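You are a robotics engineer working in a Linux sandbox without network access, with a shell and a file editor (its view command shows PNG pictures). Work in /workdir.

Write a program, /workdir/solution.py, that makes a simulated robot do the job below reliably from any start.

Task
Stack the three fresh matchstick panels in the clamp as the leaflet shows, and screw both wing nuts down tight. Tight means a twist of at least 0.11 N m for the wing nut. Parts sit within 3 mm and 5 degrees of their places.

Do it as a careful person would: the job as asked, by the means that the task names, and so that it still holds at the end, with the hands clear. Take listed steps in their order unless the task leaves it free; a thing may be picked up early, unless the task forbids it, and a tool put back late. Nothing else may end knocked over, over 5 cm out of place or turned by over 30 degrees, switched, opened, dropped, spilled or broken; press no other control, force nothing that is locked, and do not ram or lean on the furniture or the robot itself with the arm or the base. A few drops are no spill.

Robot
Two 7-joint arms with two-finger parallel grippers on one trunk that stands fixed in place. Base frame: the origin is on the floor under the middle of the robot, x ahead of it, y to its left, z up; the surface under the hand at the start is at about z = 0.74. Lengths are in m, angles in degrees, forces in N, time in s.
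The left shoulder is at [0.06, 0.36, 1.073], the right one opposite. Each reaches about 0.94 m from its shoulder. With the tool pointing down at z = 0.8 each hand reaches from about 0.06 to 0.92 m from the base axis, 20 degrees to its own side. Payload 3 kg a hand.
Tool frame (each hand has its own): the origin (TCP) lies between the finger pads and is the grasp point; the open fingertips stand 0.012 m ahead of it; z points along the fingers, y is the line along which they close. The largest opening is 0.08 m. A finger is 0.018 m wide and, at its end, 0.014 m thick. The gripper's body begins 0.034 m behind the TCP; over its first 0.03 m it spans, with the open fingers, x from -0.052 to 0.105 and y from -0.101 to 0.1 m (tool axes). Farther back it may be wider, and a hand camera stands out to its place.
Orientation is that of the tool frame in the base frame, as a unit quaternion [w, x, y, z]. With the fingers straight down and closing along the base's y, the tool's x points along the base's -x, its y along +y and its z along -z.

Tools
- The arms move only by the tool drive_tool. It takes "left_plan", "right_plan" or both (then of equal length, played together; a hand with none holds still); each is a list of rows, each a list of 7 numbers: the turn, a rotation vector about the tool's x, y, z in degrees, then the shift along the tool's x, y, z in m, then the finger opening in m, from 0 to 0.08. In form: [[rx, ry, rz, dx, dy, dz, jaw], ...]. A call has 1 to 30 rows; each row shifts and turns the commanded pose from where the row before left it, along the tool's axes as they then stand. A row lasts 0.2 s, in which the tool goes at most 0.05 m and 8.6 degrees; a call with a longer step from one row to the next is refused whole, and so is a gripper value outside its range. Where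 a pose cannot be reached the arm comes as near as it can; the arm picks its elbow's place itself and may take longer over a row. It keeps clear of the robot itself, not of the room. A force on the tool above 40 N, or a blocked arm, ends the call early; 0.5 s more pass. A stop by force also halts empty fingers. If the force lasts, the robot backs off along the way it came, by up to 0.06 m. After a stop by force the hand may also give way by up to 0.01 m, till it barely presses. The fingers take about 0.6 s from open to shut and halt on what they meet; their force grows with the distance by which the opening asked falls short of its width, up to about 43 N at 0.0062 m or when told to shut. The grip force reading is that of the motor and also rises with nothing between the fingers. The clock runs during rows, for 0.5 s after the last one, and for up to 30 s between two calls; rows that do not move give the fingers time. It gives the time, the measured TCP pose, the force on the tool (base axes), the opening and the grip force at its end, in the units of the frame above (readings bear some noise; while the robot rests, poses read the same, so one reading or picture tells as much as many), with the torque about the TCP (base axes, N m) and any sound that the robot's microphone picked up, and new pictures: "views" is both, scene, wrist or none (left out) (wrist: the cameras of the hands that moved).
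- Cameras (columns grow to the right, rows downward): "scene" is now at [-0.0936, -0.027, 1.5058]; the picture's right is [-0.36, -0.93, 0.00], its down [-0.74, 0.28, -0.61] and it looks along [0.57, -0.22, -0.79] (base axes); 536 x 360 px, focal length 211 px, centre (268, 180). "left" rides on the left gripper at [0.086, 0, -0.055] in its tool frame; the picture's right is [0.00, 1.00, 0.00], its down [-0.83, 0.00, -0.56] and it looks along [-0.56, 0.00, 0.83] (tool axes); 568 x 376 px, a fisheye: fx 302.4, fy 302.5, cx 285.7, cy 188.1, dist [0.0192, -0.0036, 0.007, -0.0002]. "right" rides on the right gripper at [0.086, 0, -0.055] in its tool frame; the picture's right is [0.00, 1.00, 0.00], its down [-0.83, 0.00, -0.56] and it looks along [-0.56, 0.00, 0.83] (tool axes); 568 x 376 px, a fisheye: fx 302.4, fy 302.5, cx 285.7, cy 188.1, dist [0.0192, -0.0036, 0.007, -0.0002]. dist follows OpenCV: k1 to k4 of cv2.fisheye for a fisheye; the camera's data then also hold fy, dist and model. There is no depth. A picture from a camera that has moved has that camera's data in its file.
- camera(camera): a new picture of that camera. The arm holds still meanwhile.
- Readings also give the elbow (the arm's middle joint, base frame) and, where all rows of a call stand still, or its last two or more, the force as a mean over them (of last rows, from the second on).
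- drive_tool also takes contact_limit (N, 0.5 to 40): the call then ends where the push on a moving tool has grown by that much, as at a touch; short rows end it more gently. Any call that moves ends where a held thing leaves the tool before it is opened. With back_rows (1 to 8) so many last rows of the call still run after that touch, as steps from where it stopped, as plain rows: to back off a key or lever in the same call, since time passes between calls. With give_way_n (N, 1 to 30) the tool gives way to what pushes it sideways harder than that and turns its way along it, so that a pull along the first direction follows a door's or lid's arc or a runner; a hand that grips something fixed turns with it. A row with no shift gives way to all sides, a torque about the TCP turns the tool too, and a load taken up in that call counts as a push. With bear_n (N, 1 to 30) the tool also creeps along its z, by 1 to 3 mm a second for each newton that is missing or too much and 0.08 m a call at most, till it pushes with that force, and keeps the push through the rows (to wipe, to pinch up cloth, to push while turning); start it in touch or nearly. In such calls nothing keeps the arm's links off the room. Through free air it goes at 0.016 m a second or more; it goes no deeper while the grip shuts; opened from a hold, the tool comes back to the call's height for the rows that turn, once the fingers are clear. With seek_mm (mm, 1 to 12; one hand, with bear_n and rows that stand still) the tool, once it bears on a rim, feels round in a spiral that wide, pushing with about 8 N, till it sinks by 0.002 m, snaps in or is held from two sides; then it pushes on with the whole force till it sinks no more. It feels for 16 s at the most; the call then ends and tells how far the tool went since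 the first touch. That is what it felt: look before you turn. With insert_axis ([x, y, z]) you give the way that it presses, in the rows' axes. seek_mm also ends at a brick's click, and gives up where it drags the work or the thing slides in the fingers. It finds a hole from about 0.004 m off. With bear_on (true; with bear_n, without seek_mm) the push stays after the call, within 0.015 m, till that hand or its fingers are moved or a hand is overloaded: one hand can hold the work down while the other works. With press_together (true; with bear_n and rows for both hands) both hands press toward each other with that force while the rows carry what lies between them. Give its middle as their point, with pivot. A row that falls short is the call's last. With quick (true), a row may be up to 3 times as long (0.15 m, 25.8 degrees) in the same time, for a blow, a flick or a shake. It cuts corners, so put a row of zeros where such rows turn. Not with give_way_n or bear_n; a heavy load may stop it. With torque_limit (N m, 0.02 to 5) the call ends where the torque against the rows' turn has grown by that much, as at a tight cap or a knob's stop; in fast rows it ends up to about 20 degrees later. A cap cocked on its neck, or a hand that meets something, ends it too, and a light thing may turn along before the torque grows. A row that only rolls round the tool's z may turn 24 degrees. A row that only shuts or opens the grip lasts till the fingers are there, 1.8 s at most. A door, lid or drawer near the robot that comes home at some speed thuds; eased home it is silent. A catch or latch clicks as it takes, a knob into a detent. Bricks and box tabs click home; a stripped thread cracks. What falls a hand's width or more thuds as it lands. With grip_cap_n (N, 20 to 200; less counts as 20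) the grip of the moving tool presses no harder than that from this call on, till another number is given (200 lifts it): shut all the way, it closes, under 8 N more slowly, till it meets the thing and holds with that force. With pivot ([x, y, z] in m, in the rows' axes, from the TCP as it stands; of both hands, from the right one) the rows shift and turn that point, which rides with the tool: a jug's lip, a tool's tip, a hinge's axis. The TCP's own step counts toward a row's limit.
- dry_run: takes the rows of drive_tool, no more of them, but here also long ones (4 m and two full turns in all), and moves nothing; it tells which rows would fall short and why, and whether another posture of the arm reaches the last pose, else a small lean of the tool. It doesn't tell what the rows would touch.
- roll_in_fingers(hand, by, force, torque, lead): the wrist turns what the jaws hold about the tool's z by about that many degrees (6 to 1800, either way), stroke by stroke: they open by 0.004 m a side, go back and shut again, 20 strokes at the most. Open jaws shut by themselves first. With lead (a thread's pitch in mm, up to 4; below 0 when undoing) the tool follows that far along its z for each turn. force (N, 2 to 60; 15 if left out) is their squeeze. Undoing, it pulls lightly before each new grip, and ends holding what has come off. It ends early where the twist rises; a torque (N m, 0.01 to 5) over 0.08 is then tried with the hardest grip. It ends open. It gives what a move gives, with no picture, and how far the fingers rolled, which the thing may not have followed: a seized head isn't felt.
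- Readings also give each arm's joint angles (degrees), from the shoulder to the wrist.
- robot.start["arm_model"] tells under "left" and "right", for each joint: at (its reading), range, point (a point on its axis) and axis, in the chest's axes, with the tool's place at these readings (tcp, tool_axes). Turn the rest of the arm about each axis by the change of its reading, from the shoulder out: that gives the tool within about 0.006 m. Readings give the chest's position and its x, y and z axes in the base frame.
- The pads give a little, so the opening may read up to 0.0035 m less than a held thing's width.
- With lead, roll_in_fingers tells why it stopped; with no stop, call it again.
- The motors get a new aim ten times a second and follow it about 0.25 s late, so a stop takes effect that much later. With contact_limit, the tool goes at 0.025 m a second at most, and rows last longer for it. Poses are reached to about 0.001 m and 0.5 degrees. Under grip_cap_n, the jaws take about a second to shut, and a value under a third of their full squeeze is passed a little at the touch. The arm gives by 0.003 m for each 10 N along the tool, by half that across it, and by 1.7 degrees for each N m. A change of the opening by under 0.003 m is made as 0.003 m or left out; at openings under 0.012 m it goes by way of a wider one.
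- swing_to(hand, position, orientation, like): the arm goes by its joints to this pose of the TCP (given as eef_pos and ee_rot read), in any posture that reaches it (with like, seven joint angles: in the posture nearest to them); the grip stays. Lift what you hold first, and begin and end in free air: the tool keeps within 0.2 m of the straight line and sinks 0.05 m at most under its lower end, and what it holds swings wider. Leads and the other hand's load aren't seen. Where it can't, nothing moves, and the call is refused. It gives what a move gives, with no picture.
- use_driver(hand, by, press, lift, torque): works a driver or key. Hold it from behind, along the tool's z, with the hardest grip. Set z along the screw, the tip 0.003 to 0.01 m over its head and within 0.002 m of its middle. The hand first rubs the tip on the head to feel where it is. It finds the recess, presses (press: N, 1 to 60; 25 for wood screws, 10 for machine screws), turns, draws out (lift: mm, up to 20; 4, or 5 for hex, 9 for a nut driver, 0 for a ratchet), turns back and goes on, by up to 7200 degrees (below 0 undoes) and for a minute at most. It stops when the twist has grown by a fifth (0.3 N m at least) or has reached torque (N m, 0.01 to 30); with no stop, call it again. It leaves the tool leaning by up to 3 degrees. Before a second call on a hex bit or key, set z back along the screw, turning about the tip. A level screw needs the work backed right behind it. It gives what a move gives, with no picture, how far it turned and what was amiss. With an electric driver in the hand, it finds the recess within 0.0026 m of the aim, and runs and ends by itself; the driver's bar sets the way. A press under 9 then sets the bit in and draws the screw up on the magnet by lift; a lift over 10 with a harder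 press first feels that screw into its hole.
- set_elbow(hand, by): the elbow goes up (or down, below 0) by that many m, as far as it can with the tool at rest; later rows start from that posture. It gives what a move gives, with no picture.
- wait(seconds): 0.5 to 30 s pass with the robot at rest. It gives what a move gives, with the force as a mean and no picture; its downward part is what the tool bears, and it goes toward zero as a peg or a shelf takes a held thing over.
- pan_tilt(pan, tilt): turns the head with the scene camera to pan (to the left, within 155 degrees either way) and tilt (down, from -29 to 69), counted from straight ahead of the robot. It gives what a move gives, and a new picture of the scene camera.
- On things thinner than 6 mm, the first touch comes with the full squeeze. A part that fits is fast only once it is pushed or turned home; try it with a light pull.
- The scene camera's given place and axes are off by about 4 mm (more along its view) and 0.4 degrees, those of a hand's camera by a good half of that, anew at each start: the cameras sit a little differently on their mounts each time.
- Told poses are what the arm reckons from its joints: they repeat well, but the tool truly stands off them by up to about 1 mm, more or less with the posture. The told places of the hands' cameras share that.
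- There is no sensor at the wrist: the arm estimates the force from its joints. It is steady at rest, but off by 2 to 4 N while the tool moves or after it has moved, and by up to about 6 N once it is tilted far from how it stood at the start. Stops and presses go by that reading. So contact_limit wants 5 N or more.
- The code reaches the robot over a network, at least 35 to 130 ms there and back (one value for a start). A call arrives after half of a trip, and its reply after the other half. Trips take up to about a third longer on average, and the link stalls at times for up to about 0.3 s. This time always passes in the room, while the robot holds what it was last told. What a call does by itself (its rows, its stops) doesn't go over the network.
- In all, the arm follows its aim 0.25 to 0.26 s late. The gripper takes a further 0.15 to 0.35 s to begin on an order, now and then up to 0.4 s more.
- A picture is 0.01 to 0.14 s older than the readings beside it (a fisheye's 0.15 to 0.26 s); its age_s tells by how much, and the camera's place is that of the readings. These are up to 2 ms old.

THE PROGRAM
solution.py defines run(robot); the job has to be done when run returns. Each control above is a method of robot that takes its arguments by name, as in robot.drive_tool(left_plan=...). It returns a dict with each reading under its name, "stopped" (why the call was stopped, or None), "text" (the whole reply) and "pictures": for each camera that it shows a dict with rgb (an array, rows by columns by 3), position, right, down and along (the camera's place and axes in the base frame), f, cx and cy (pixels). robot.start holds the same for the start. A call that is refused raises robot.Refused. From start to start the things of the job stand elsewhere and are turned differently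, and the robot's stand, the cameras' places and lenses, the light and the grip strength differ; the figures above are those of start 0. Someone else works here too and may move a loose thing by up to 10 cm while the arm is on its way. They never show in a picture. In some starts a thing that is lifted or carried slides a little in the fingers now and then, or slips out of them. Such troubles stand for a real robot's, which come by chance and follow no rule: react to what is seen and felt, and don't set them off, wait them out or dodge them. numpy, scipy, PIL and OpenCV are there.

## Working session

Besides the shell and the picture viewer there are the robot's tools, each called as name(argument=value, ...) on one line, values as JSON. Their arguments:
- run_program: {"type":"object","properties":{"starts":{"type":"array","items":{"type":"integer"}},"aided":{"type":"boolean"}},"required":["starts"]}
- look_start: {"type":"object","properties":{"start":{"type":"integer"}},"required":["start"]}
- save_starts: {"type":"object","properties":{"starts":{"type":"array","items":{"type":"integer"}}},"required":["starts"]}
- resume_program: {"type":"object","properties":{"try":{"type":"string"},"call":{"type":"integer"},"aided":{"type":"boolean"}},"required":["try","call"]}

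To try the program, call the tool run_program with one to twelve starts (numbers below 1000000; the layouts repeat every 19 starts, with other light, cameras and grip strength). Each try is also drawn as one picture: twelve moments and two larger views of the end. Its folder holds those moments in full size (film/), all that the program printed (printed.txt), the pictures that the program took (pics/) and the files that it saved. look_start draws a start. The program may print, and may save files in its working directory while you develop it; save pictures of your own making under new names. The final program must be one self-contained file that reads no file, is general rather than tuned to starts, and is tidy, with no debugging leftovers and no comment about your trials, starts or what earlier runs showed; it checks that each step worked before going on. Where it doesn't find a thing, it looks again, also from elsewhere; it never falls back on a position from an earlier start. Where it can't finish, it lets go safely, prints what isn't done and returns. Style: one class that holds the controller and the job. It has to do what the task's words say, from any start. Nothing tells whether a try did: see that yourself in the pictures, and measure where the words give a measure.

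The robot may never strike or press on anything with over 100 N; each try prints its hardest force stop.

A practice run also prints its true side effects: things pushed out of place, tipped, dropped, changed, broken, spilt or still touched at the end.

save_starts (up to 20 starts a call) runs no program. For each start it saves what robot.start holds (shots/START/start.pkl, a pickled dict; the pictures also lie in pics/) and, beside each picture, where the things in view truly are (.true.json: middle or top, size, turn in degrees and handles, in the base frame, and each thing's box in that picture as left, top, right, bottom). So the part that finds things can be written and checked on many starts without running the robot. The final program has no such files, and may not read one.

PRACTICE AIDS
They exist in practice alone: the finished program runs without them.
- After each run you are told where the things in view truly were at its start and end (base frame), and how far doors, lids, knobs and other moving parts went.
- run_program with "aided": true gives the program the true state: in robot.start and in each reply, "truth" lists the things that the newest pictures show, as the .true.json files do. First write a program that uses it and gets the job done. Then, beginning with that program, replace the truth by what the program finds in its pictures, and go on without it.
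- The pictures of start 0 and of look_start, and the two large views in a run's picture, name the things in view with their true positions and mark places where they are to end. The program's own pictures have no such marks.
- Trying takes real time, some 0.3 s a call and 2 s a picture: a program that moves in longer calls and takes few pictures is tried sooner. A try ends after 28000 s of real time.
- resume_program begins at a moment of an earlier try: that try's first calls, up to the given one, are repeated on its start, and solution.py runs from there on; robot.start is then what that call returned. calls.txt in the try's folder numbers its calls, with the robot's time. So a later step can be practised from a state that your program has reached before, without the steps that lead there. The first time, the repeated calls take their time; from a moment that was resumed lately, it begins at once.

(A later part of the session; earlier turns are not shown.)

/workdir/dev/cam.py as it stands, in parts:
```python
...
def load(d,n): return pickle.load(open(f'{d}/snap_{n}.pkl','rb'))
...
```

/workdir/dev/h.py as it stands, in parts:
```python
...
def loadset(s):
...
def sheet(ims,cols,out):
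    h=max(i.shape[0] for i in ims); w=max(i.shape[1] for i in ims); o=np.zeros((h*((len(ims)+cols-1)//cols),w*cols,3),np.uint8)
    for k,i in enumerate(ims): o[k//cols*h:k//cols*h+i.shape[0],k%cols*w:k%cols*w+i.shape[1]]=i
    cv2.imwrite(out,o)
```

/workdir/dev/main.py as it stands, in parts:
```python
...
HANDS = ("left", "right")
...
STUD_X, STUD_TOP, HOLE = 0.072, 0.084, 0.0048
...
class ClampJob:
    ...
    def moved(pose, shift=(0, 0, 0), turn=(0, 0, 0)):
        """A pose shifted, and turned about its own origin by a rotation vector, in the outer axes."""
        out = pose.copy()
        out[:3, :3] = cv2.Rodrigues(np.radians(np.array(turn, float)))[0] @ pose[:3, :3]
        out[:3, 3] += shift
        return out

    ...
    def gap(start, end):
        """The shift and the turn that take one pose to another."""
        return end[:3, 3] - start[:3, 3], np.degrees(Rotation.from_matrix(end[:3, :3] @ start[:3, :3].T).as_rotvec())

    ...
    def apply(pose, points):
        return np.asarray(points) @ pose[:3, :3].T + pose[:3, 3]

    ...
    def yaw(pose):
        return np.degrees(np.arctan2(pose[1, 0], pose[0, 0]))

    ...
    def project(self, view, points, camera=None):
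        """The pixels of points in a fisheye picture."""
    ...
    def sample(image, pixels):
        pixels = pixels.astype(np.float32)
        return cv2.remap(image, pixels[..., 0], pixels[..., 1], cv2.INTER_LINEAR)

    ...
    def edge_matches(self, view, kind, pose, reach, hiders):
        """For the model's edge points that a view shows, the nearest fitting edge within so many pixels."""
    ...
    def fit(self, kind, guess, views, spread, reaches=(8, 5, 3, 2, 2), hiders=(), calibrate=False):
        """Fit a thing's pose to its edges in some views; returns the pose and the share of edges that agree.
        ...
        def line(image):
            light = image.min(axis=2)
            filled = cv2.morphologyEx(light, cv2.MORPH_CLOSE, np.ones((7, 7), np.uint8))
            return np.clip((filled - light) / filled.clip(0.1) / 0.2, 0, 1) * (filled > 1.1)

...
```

```bash
cd /workdir && cat > dev/t9.py <<'E'
from h import *
for s in map(int,sys.argv[1:]):
    j,V,things=loadset(s); bed=[p for k,p,t in things if k=='bed'][0]
    for h in HANDS:
        vs=[v for v in V if v.hand==h]
        p,q=j.fit('bed',bed,[v for v in vs if v.tag in('bed','survey')],(.005,.005,.0005,.1,.1,2),reaches=(12,8,5,3,2,2),calibrate=True)
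        print(s,h,j.gap(np.eye(4),j.mount[h])[0]*1e3)
        for v in vs:
            if np.linalg.norm(v.told[:3,3]-bed[:3,3])>0.37: continue
            p1,q1=j.fit('bed',bed,[v],(.003,.003,.003,.3,.3,1),reaches=(8,5,3,2,2))
            if q1>0.5 and len(j.dbg[1])>250: a=j.gap(bed,p1); print('    ',v.tag[:9].ljust(9),(v.tool-bed)[:3,3],'%4.0f'%j.yaw(v.tool),a[0]*1e3,a[1],'q%.2f r%.2f'%(q1,np.median(abs(j.dbg[1]))))
E
python dev/t9.py 7 11
```

```text
7 left [-2.31 -0.33  4.86]
     bed       [-0.02  0.    0.14] -180 [ 0.51 -0.53 -0.29] [-0.13 -0.    0.46] q0.86 r0.44
     bed       [-0.    0.02  0.14]   90 [-0.66 -1.   -3.34] [ 0.16 -0.1  -0.05] q0.77 r0.40
     bed       [0.02 0.   0.14]   -0 [ 0.85 -1.61  0.71] [-0.22 -0.35  0.23] q0.85 r0.34
7 right [ 0.16 -2.37 -0.64]
     survey    [ 0.09 -0.    0.25]  180 [ 0.49 -0.64 -1.59] [-0.07 -0.34  0.24] q0.97 r0.28
     survey    [-0.07 -0.    0.25]  180 [ 0.54 -0.5   0.86] [-0.02 -0.32  0.04] q0.84 r0.30
     bed       [-0.02  0.    0.14]  180 [1.11 0.27 1.96] [ 0.09 -0.6   0.22] q0.81 r0.38
     bed       [-0.   -0.02  0.14]  -90 [-0.04 -0.2  -1.39] [0.65 0.08 0.25] q0.93 r0.27
     bed       [0.02 0.   0.14]    0 [0.28 2.24 0.23] [-0.12  0.23  0.35] q0.93 r0.29
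     near coll [0.07 0.04 0.12]  180 [-1.04 -2.08  0.24] [-0.13 -0.27  0.51] q0.74 r0.43
     near wing [ 0.07 -0.02  0.12] -180 [-2.09 -0.27 -0.6 ] [-0.14 -0.29  0.3 ] q0.92 r0.32
     near wing [-0.11 -0.01  0.12]  180 [-1.72 -0.94  0.85] [-0.   -0.56  0.27] q0.78 r0.24
     near wing [-0.11  0.09  0.12]  180 [0.53 0.01 0.13] [ 0.19 -0.47  0.06] q0.75 r0.28
     slabs     [-0.02 -0.24  0.12]  -90 [ 0.56 -0.4  -1.21] [0.53 0.08 0.2 ] q0.91 r0.21
11 left [1.67 1.83 7.01]
     bed       [-0.02  0.    0.14] -180 [ 0.99 -0.46  0.86] [-0.01 -0.04  0.05] q0.77 r0.42
     bed       [-0.    0.02  0.14]   90 [ 0.93 -0.73 -0.94] [-0.22 -0.09 -0.07] q0.84 r0.27
     bed       [0.02 0.   0.14]   -0 [ 1.03 -0.73  0.19] [-0.3   0.05 -0.01] q0.87 r0.33
     slabs     [-0.02  0.23  0.12]   90 [ 1.45 -0.28  0.05] [-0.   -0.02  0.26] q0.74 r0.45
11 right [-0.69 -0.93 -1.31]
     survey    [ 0.09 -0.    0.25]  180 [ 0.35 -0.82 -1.32] [-0.13 -0.01  0.08] q0.97 r0.23
     survey    [-0.07  0.    0.25]  180 [ 0.71 -1.01  0.52] [-0.04 -0.02 -0.22] q0.81 r0.27
     bed       [-0.02  0.    0.14]  180 [ 1.01 -0.42  2.05] [ 0.05 -0.62  0.08] q0.81 r0.35
     bed       [ 0.   -0.02  0.14]  -90 [ 0.24 -0.64 -0.12] [ 0.32  0.29 -0.05] q0.92 r0.33
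     bed       [ 0.02 -0.    0.14]    0 [ 0.23 -0.48  0.38] [-0.21  0.39 -0.07] q0.87 r0.42
     near coll [-0.1  -0.13  0.12]  180 [-1.35 -0.52  0.59] [ 0.32 -0.03  0.11] q0.68 r0.30
     near coll [-0.1  -0.03  0.12]  180 [-1.76 -0.85  1.95] [ 0.2  -0.   -0.04] q0.66 r0.32
     near coll [-0.16  0.02  0.12] -180 [-0.47 -0.56  0.74] [ 0.24 -0.43 -0.04] q0.83 r0.23
     slabs     [-0.   -0.05  0.12]  -90 [ 0.25 -0.61  0.26] [ 0.36  0.17 -0.04] q0.92 r0.29
```

```bash
cd /workdir && cat > dev/t10.py <<'E'
from h import *
from scipy.optimize import least_squares
import copy
GAM=float(sys.argv[1]); OUT={}
def locate(j,v,things,M0):
    j.mount[v.hand]=M0; x=np.zeros(10); bed=[p for k,p,t in things if k=='bed'][0]
    H=[(bed,p) for p in j.models['bed'].planes]
    for reach in (6,4,3,2,2):
        ms=[]
        for k,p,t in things:
            if k in('bed','panel','caul'):
                m=j.edge_matches(v,k,p,reach,H if k!='bed' else [])
                if m:
                    g=np.full(len(m.points),{'bed':0,'panel':1,'caul':2}[k])
                    if k=='bed': g[(m.points[:,2]>-1e-6)&(np.hypot(abs(m.points[:,0])-STUD_X,m.points[:,1])<.0045)]=3
                    ms.append((j.apply(p,m.points),m,g))
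        w=np.concatenate([m.weight for _,m,_ in ms])
        def f(x):
            C=v.told@j.moved(M0,x[:3]*1e-3,x[3:6])
            return np.concatenate([((j.project(v,X,C)-m.found)*m.normal).sum(1)+x[6+g]*m.outline for X,m,g in ms])
        r=least_squares(lambda x:np.r_[f(x)*np.sqrt(w),x[6:]*1.0,x[:6]*.02],x,loss='cauchy',f_scale=reach/4); x=r.x
        j.mount[v.hand]=j.moved(M0,x[:3]*1e-3,x[3:6])
    J=r.jac; cov=np.linalg.inv(J.T@J)
    return j.mount[v.hand],x[6:],np.median(abs(f(x))[w>.3]),np.sqrt(np.diag(cov)[:3]).max()
SW=[];RS=[]
for s in map(int,sys.argv[2:]):
    j,V,things=loadset(s); bed=[p for k,p,t in things if k=='bed'][0]
    for h in HANDS:
        vs=[v for v in V if v.hand==h]
        j.fit('bed',bed,[v for v in vs if v.tag in('bed','survey')],(.005,.005,.0005,.1,.1,2),reaches=(12,8,5,3,2,2),calibrate=True); M0=j.mount[h]
        R=[(v,)+locate(j,v,things,M0) for v in vs]; R=[r for r in R if r[4]<0.7]
        Mm=np.mean([np.r_[j.gap(np.eye(4),r[1])[0],j.gap(np.eye(4),r[1])[1]] for r in R],0); M=j.moved(np.eye(4),Mm[:3],Mm[3:])
        if len(sys.argv)<6: print(s,h,'bedcal',j.gap(np.eye(4),M0)[0]*1e3,j.gap(np.eye(4),M0)[1],'full',Mm[:3]*1e3,Mm[3:])
        for v,m,sw,rs,sd in R:
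            true=v.told@m@np.linalg.inv(M)@np.linalg.inv(v.told)@v.tool; a=j.gap(v.tool,true); SW.append(sw); RS.append(np.r_[rs,a[0]*1e3,a[1]])
            if len(sys.argv)<6: print('    ',v.tag[:9].ljust(9),(v.tool-bed)[:3,3],'%4.0f'%j.yaw(v.tool),'err',a[0]*1e3,a[1],'sw',sw,'r%.2f sd%.2f'%(rs,sd))
        OUT[s,h]=M
print('swell',np.mean(SW,0),'res',np.mean(RS,0)[0],'std',np.std(RS,0)[1:]); pickle.dump(OUT,open('/tmp/M.pkl','wb'))
E
python dev/t10.py 1 7 11
```

```text
7 left bedcal [-2.31 -0.33  4.86] [ 0.65  0.44 -0.35] full [-1.48 -2.01  4.06] [ 0.02  0.11 -0.38]
     bed       [-0.02  0.    0.14] -180 err [-0.33  0.44 -0.27] [ 0.18  0.14 -0.36] sw [-0.81  0.04 -0.06 -0.36] r0.25 sd0.31
     bed       [-0.    0.02  0.14]   90 err [0.68 0.23 1.97] [ 0.35 -0.17  0.28] sw [-0.47 -0.    0.38 -0.21] r0.34 sd0.48
     bed       [0.02 0.   0.14]   -0 err [-0.05  1.17 -1.44] [ 0.01  0.28 -0.01] sw [-0.8  -0.21  0.02 -0.35] r0.29 sd0.30
     near coll [-0.2   0.23  0.12]  180 err [ 1.52  0.46 -0.19] [-0.22 -0.19 -0.26] sw [-0.27 -0.01  0.11 -0.07] r0.29 sd0.66
     slabs     [-0.01  0.23  0.12]   90 err [-0.42  1.02 -0.06] [-0.03  0.11  0.35] sw [-0.32 -0.01  0.   -1.28] r0.27 sd0.37
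7 right bedcal [ 0.16 -2.37 -0.64] [-0.29  0.16 -0.16] full [ 1.71 -0.05  0.37] [ 0.31 -0.08 -0.02]
     survey    [ 0.09 -0.    0.25]  180 err [0.36 0.31 0.01] [-0.04  0.01 -0.02] sw [-0.73  0.01 -0.03 -0.44] r0.24 sd0.55
     bed       [-0.02  0.    0.14]  180 err [-1.05 -0.58 -1.03] [-0.22  0.35 -0.04] sw [-0.78  0.11  0.06 -0.4 ] r0.24 sd0.33
     bed       [-0.   -0.02  0.14]  -90 err [0.86 0.11 1.08] [-0.04  0.04 -0.01] sw [-0.88 -0.03  0.   -0.35] r0.31 sd0.40
     bed       [0.02 0.   0.14]    0 err [ 0.43 -1.37  0.14] [-0.07  0.06 -0.05] sw [-0.91 -0.04 -0.02 -0.33] r0.24 sd0.29
     near coll [0.07 0.04 0.12]  180 err [ 0.36  0.41 -0.16] [-0.08  0.09  0.01] sw [-1.19 -0.07  0.03 -0.42] r0.26 sd0.28
     near coll [0.07 0.14 0.12]  180 err [ 0.17 -0.4   0.1 ] [ 0.12 -0.09  0.02] sw [-0.99  0.11  0.   -0.64] r0.19 sd0.39
     near wing [ 0.07 -0.02  0.12] -180 err [ 0.95 -1.05 -0.53] [ 0.11 -0.07 -0.05] sw [-1.21 -0.17 -0.06 -0.37] r0.21 sd0.36
     near wing [0.07 0.08 0.12]  180 err [-0.5   0.54 -0.82] [0.02 0.28 0.05] sw [-1.43  0.02  0.   -0.55] r0.18 sd0.30
     near wing [-0.11 -0.01  0.12]  180 err [0.29 0.37 0.05] [ 0.13 -0.21 -0.05] sw [-0.66  0.04  0.04 -0.44] r0.26 sd0.36
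     near wing [-0.11  0.09  0.12]  180 err [-0.16 -0.54  0.1 ] [-0.14  0.12  0.08] sw [-0.89  0.06 -0.08 -0.28] r0.27 sd0.39
     slabs     [-0.02 -0.24  0.12]  -90 err [-0.44 -0.08  0.92] [ 0.47 -0.01  0.07] sw [-0.6  -0.    0.01 -0.45] r0.19 sd0.46
11 left bedcal [1.67 1.83 7.01] [0.42 0.01 0.06] full [1.73 1.25 7.25] [ 0.34 -0.15  0.02]
     bed       [-0.02  0.    0.14] -180 err [-0.99  0.53 -0.15] [ 0.16 -0.03  0.01] sw [-0.91  0.03  0.25 -0.34] r0.27 sd0.30
     bed       [-0.    0.02  0.14]   90 err [-0.62 -0.05  1.12] [ 0.24 -0.07  0.09] sw [-0.57 -0.    0.17 -0.29] r0.22 sd0.37
     bed       [0.02 0.   0.14]   -0 err [-1.1  -0.21 -0.26] [0.17 0.04 0.06] sw [-0.86 -0.08 -0.03 -0.39] r0.25 sd0.31
     slabs     [-0.02  0.23  0.12]   90 err [-0.12  0.16 -0.71] [-0.16  0.06 -0.16] sw [-0.51  0.06 -0.   -0.95] r0.26 sd0.35
11 right bedcal [-0.69 -0.93 -1.31] [-0.24  0.35 -0.11] full [ 1.41 -0.2  -0.65] [-0.03  0.01 -0.22]
     survey    [ 0.09 -0.    0.25]  180 err [-0.56  0.59  0.14] [ 0.03 -0.1  -0.05] sw [-0.66 -0.    0.07 -0.32] r0.28 sd0.56
     bed       [-0.02  0.    0.14]  180 err [-0.55 -0.28 -0.9 ] [-0.16  0.31 -0.09] sw [-0.85  0.14  0.12 -0.38] r0.28 sd0.34
     bed       [ 0.   -0.02  0.14]  -90 err [0.69 0.72 0.09] [-0.04  0.06  0.14] sw [-0.85  0.14  0.   -0.54] r0.30 sd0.38
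     bed       [ 0.02 -0.    0.14]    0 err [-0.37  1.4   0.19] [-0.04 -0.13  0.14] sw [-0.77 -0.02  0.22 -0.24] r0.27 sd0.32
     near coll [-0.1  -0.13  0.12]  180 err [-0.09 -0.04  0.32] [ 0.01 -0.35 -0.09] sw [-0.46 -0.09  0.12 -0.38] r0.24 sd0.44
     near coll [-0.1  -0.03  0.12]  180 err [-0.28  0.38  0.08] [ 0.02 -0.1  -0.03] sw [-0.66  0.08  0.24 -0.68] r0.31 sd0.38
     near coll [-0.16 -0.08  0.12] -180 err [0.19 0.37 0.01] [ 0.12  0.   -0.07] sw [-0.44  0.11  0.17 -0.22] r0.27 sd0.40
     near coll [-0.16  0.02  0.12] -180 err [-0.    0.56 -0.05] [-0.17 -0.01 -0.1 ] sw [-0.53  0.1   0.45 -0.41] r0.27 sd0.42
     near wing [-0.18  0.04  0.12] -180 err [0.21 0.13 0.26] [ 0.04 -0.08 -0.  ] sw [-0.46  0.22  0.39 -0.34] r0.27 sd0.47
     near wing [-0.18  0.14  0.12] -180 err [-0.23  0.09  0.19] [-0.14  0.18  0.08] sw [-0.63  0.32  0.38 -0.25] r0.31 sd0.65
     near wing [-0.18 -0.06  0.12] -180 err [-0.02  0.27 -0.23] [ 0.07 -0.17  0.04] sw [-0.32  0.15  0.26 -0.24] r0.27 sd0.50
     near wing [-0.19  0.04  0.12]  180 err [-0.31  0.98 -0.09] [-0.05  0.08 -0.09] sw [-0.56  0.13  0.47 -0.35] r0.26 sd0.53
     slabs     [-0.   -0.05  0.12]  -90 err [0.96 0.56 0.21] [-0.07  0.12  0.12] sw [-0.67  0.15 -1.24 -0.42] r0.29 sd0.42
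swell [-0.72  0.04  0.07 -0.41] res 0.2621094510724199 std [0.6  0.58 0.63 0.15 0.16 0.13]
```

```bash
cd /workdir && time python dev/t10.py 1 $(seq 0 17) && cp /tmp/M.pkl dev/M.pkl && cat > dev/t11.py <<'E'
from h import *
M=pickle.load(open('/workdir/dev/M.pkl','rb'))
print(np.mean([np.r_[ClampJob.gap(np.eye(4),m)[0]*1e3,ClampJob.gap(np.eye(4),m)[1]] for m in M.values()],0),np.std([np.r_[ClampJob.gap(np.eye(4),m)[0]*1e3,ClampJob.gap(np.eye(4),m)[1]] for m in M.values()],0))
res=0.0001; Y,Z=np.meshgrid(np.arange(0.025,0.085,res)+res/2,np.arange(0.02,-0.035,-res)-res/2); acc=[0,0]; n=0; mounts=[]
for s in range(18):
    j,V,things=loadset(s)
    for v in V:
        if v.tag not in('survey','bed','slabs'): continue
        j.mount[v.hand]=M[s,v.hand]; n+=1; mounts.append(np.linalg.inv(v.tool)@v.told)
        for k,sg in enumerate((-1,1)):
            P=np.stack([Y*0+0.009,sg*Y,Z],-1); acc[k]=acc[k]+j.sample(v.image,j.project(v,j.apply(v.tool,P)))
print(np.mean(mounts,0).round(5).tolist(),np.std(mounts,0).max())
ims=[]
for a in acc:
    im=np.clip(a/n*130,0,255).astype(np.uint8)[:,:,::-1]; im=cv2.resize(im,None,fx=1.5,fy=1.5); o=im.copy()
    for k in range(0,13): cv2.line(o,(int(k*75),0),(int(k*75),999),(0,0,255) if k==3 else (255,255,0),1); cv2.line(o,(0,int(k*75)),(999,int(k*75)),(0,0,255) if k==4 else (255,255,0),1)
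    ims.append(cv2.addWeighted(im,.75,o,.25,0))
sheet(ims,2,'dev/a.png')
E
python dev/t11.py
```

```text
Traceback (most recent call last):
  File "/workdir/dev/t10.py", line 31, in <module>
    R=[(v,)+locate(j,v,things,M0) for v in vs]; R=[r for r in R if r[4]<0.7]
            ~~~~~~^^^^^^^^^^^^^^^
  File "/workdir/dev/t10.py", line 17, in locate
    w=np.concatenate([m.weight for _,m,_ in ms])
ValueError: need at least one array to concatenate

real	0m4.643s
user	0m5.880s
sys	0m0.256s
python3.13: can't open file '/workdir/dev/t11.py': [Errno 2] No such file or directory
```

View /workdir/dev/a.png

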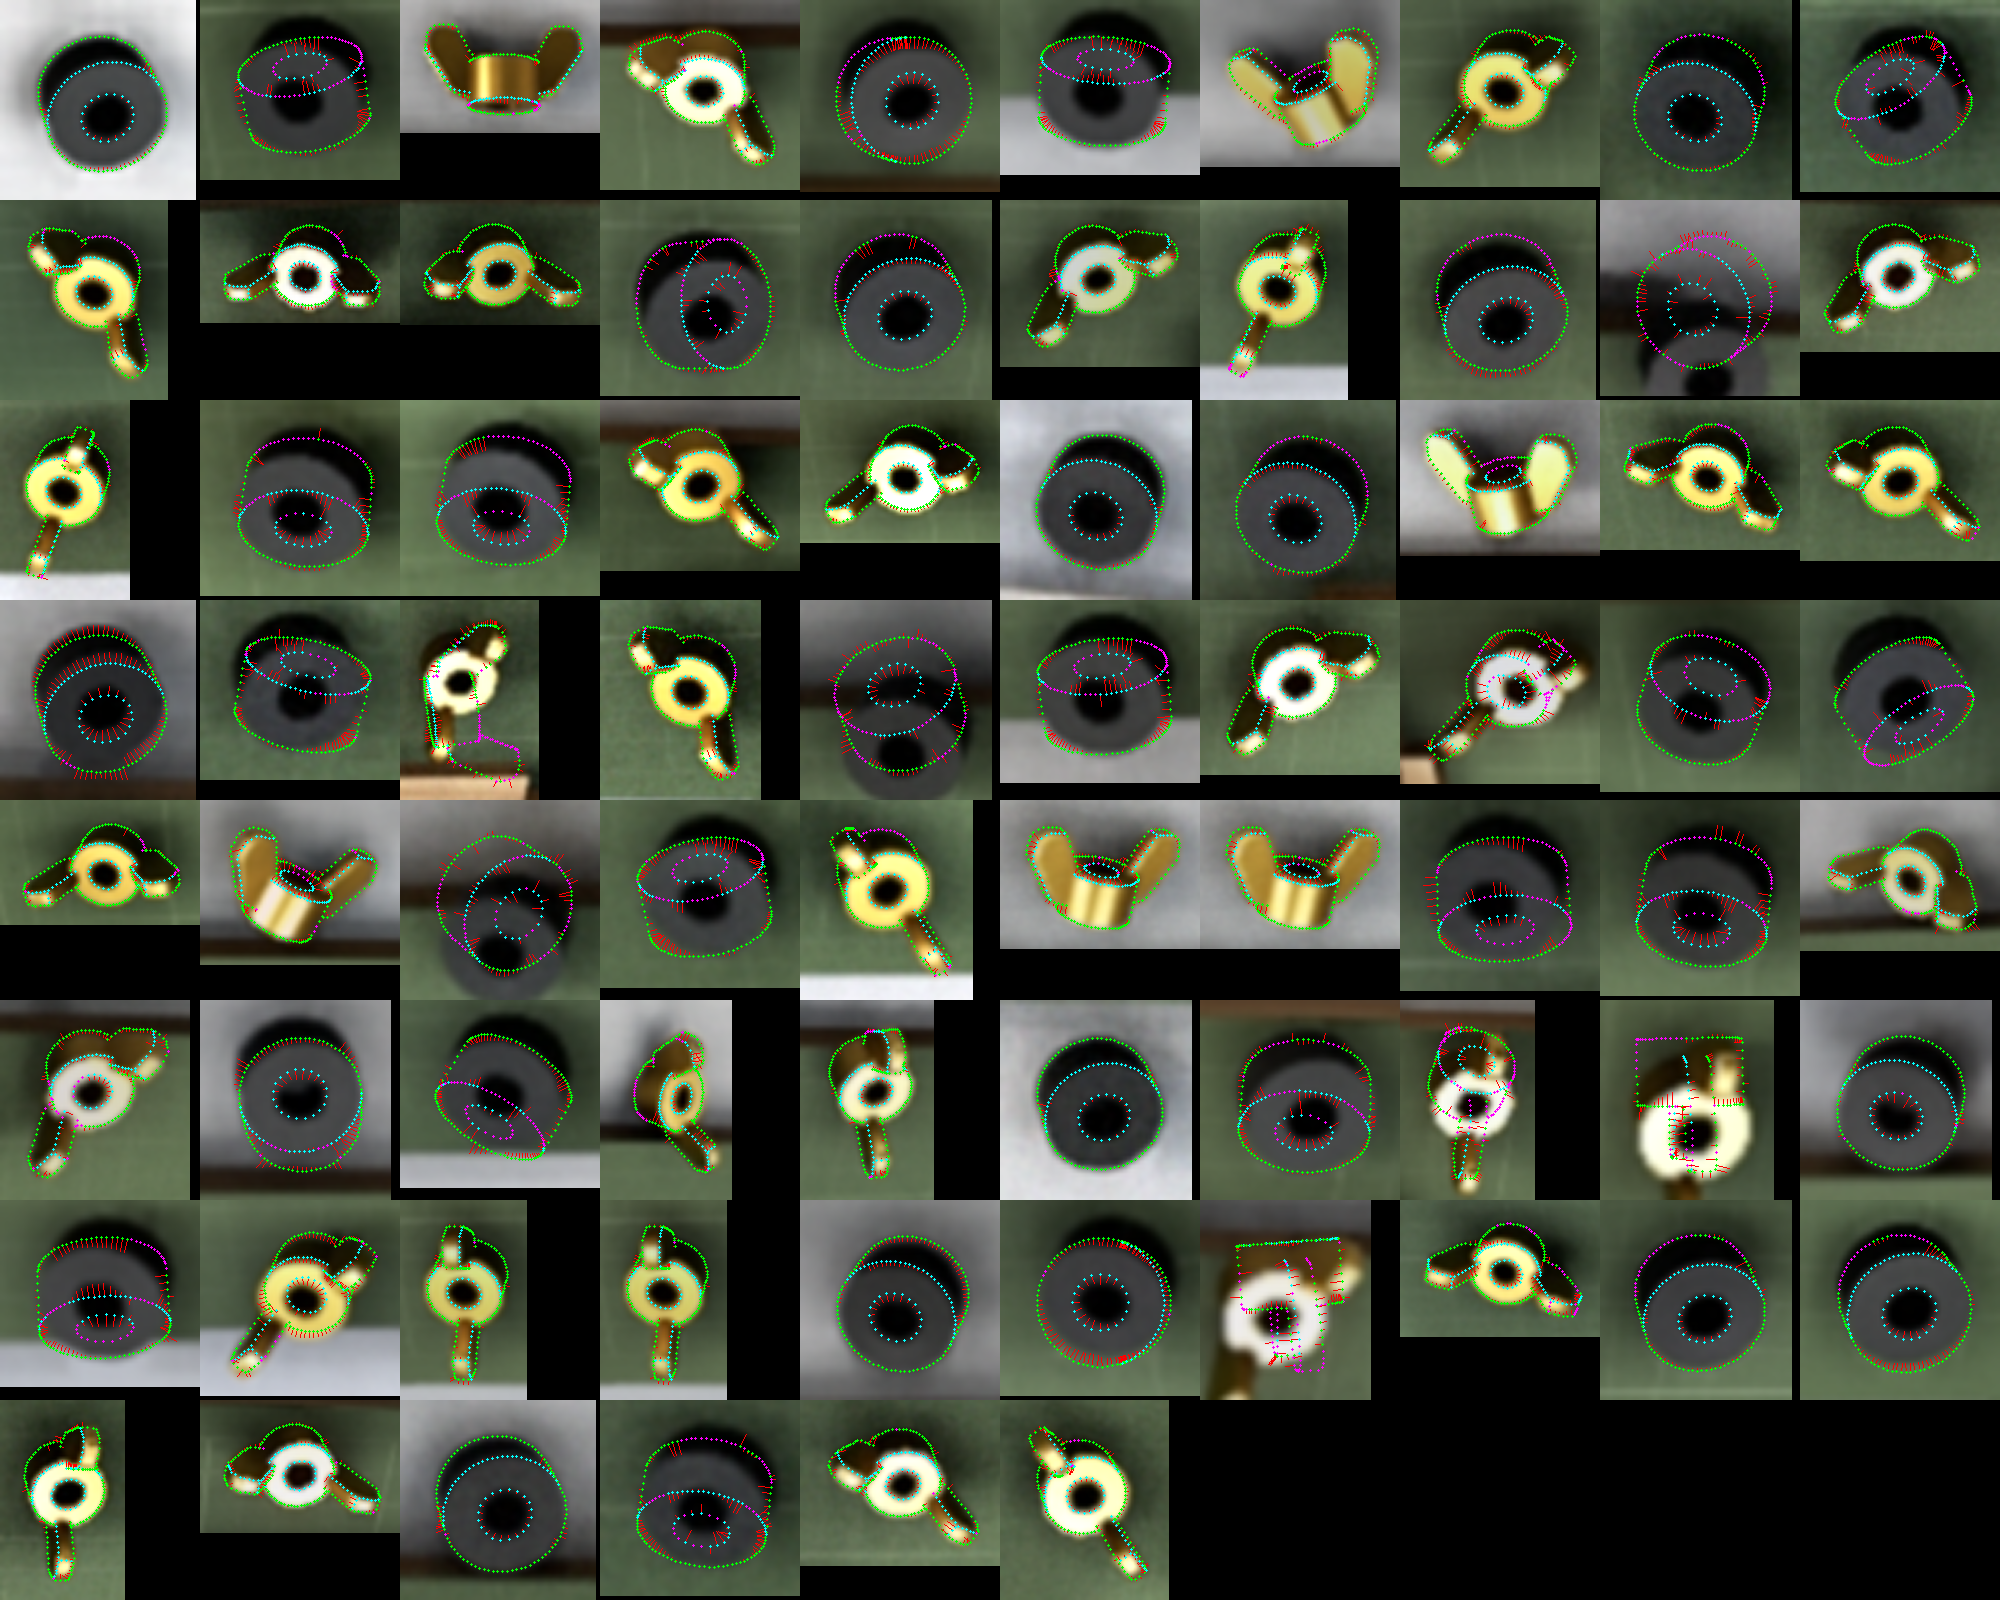

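```bash
cd /workdir && ls . src dev runs && cat src/00_head.py src/10_geom.py
```

```text
.:
data
dev
pics
runs
shots
solution.py
src
start0

dev:
a.png
b.png
base.py
c.png
cam.py
col.pkl
col.py
dv.py
e1.py
e10.py
e11.py
e2.py
e3.py
e4.py
e5.py
e6.py
e7.py
e8.py
e9.py
h.py
list.py
m1.png
m2.png
main.py
mont.py
sn.py
t1.py
t10.py
t2.py
t3.py
t4.py
t5.py
t6.py
t7.py
t8.py
t9.py

runs:
002_start1
003_start0
004_start0
005_start0
006_start0
007_start0
008_start0
009_start0
010_start0
011_start0
012_start0
014_start0
014_start1
014_start10
014_start11
014_start2
014_start3
014_start4
014_start5
014_start6
014_start7
014_start8
014_start9
015_start1
015_start12
015_start13
015_start14
015_start15
015_start16
015_start17
015_start2
015_start3
015_start4
015_start7
015_start8
016_start0

src:
00_head.py
10_geom.py
20_vision.py
30_find.py
"""Stack three matchstick panels in the clamp and screw both wing nuts down.

The leaflet's order is panel, caul, panel, caul, panel, beam, two collars, two wing nuts.
Things are found by colour and shape in the pictures of the hand cameras, and measured by
fitting their edges. Poses are 4 x 4 matrices, lengths are in m and angles in degrees.
"""
import itertools
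from types import SimpleNamespace

import cv2
import numpy as np
from scipy.spatial import ConvexHull
from scipy.spatial.transform import Rotation

HANDS = ("left", "right")
TABLE = 0.740
MAT = TABLE + 0.012
RISER = MAT + 0.010
BED = MAT + 0.018
MAT_COLOUR = np.array([0.875, 1.0, 0.745], np.float32)

# Sizes of the kit. A part's origin is its middle, the bed's the middle of its top.
SIZE = {"panel": (0.133, 0.042, 0.0075), "caul": (0.176, 0.042, 0.010), "beam": (0.176, 0.042, 0.018),
        "collar": (0.022, 0.022, 0.011), "nut": (0.040, 0.018, 0.021), "bed": (0.190, 0.096, 0.018)}
COLOUR = {"panel": "wood", "caul": "white", "beam": "teal", "collar": "black", "nut": "brass", "bed": "wood"}
SLABS = ("panel", "caul", "beam")
ROUND = ("collar", "nut")
BOARD = (0.84, 0.30)
LEAFLET = (0.193, 0.42, 0.265)
CELL = 0.003
STUD_X, STUD_TOP, HOLE = 0.072, 0.084, 0.0048
WING = ((7, 2.5), (13, 4), (20, 15), (19.3, 19.5), (17, 21), (12.5, 21), (7, 11))
ORDER = ("panel", "caul", "panel", "caul", "panel", "beam", "collar", "collar", "nut", "nut")


class ClampJob:
    # ---------------------------------------------------------------- geometry

    @staticmethod
    def pose(at=(0, 0, 0), x=0.0, y=0.0, z=0.0):
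        """The pose at a place, turned about x, then y, then z."""
        pose = np.eye(4)
        pose[:3, :3] = Rotation.from_euler("xyz", [x, y, z], degrees=True).as_matrix()
        pose[:3, 3] = at
        return pose

    @staticmethod
    def moved(pose, shift=(0, 0, 0), turn=(0, 0, 0)):
        """A pose shifted, and turned about its own origin by a rotation vector, in the outer axes."""
        out = pose.copy()
        out[:3, :3] = cv2.Rodrigues(np.radians(np.array(turn, float)))[0] @ pose[:3, :3]
        out[:3, 3] += shift
        return out

    @staticmethod
    def gap(start, end):
        """The shift and the turn that take one pose to another."""
        return end[:3, 3] - start[:3, 3], np.degrees(Rotation.from_matrix(end[:3, :3] @ start[:3, :3].T).as_rotvec())

    @staticmethod
    def apply(pose, points):
        return np.asarray(points) @ pose[:3, :3].T + pose[:3, 3]

    @staticmethod
    def yaw(pose):
        return np.degrees(np.arctan2(pose[1, 0], pose[0, 0]))

    @staticmethod
    def tilt(pose):
        return np.degrees(np.arccos(np.clip(pose[2, 2], -1, 1)))

    @staticmethod
    def box(x, y, z):
        return np.array(list(itertools.product(x, y, z)), float)

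    @staticmethod
    def rod(radius, z, at=(0, 0), sides=24):
        turns = np.arange(sides) * 2 * np.pi / sides
        return np.array([(at[0] + radius * np.cos(a), at[1] + radius * np.sin(a), h) for a in turns for h in z])

    @staticmethod
    def planes(corners):
        """The faces of a convex solid: a point p is inside where all n.p + d are below zero."""
        return np.unique(ConvexHull(corners).equations.round(7), axis=0)

    def model(self, solids, holes=(), spacing=0.003):
        """A union of convex solids, given as (corners, colour), with points along its edges.

        Each edge point has its direction and the normals of the two faces that meet there.
        Solids without a colour only hide things. A hole is (x, z of its rim, radius).
        """
        edges = []
        for corners, colour in solids:
            hull = ConvexHull(corners)
            for face, others in enumerate(hull.neighbors if colour else []):
                for k, other in enumerate(others):
                    normals = hull.equations[[face, other], :3]
                    if other > face and normals[0] @ normals[1] < 0.999:
                        a, b = corners[np.delete(hull.simplices[face], k)]
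                        length = np.linalg.norm(b - a)
                        count = int(np.ceil(length / spacing))
                        edges += [(a + (b - a) * (i + 0.5) / count, (b - a) / length, *normals, colour, False)
                                  for i in range(count)]
        for x, z, radius in holes:
            for c, s, _ in self.rod(1, [0], sides=20):
                edges.append(((x + radius * c, radius * s, z), (-s, c, 0), (0, 0, np.sign(z)), (-c, -s, 0),
                              solids[0][1], True))
        points, along, first, second, colours, rim = (np.array(column) for column in zip(*edges))
        return SimpleNamespace(points=points, along=along, first=first, second=second, colours=colours, rim=rim,
                               solids=[corners for corners, _ in solids],
                               planes=[self.planes(corners) for corners, _ in solids])

    def kit_models(self):
        """The shapes of the parts and of the bed with its studs, guide pins and cleats."""
        models = {}
        for kind in SLABS:
            x, y, z = np.array(SIZE[kind]) / 2
            holes = [] if kind == "panel" else [(a, b, HOLE) for a in (-STUD_X, STUD_X) for b in (-z, z)]
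            models[kind] = self.model([(self.box((-x, x), (-y, y), (-z, z)), COLOUR[kind])], holes)
        radius, _, z = np.array(SIZE["collar"]) / 2
        models["collar"] = self.model([(self.rod(radius, (-z, z), sides=40), "black")],
                                      [(0, -z, HOLE), (0, z, HOLE)], 0.0015)
        z = SIZE["nut"][2] / 2
        wings = [np.array([(side * a / 1000, y, b / 1000 - z) for a, b in WING for y in (-0.0019, 0.0019)])
                 for side in (-1, 1)]
        models["nut"] = self.model([(solid, "brass") for solid in [self.rod(0.009, (-z, 0.011 - z), sides=32)] + wings],
                                   [(0, -z, 0.0042), (0, 0.011 - z, 0.0042)], 0.0015)
        x, y, z = np.array(SIZE["bed"]) / (2, 2, 1)
        solids = [(self.box((-x, x), (-y, y), (-z, 0)), "wood")]
        for side in (-1, 1):
            solids += [(self.rod(0.0041, (0, STUD_TOP - 0.0005), (side * STUD_X, 0)), "steel"),
                       (self.box((-0.0665, 0.0665), (side * 0.049, side * 0.057), (-z, -0.008)), None),
                       (self.box((side * 0.096, side * 0.104), (-0.0335, 0.0335), (-z, -0.008)), None)]
            solids += [(self.rod(0.0036, (0, 0.052), (side * 0.0475, b), 8), None) for b in (-0.026, 0.026)]
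        models["bed"] = self.model(solids)
        return models
```

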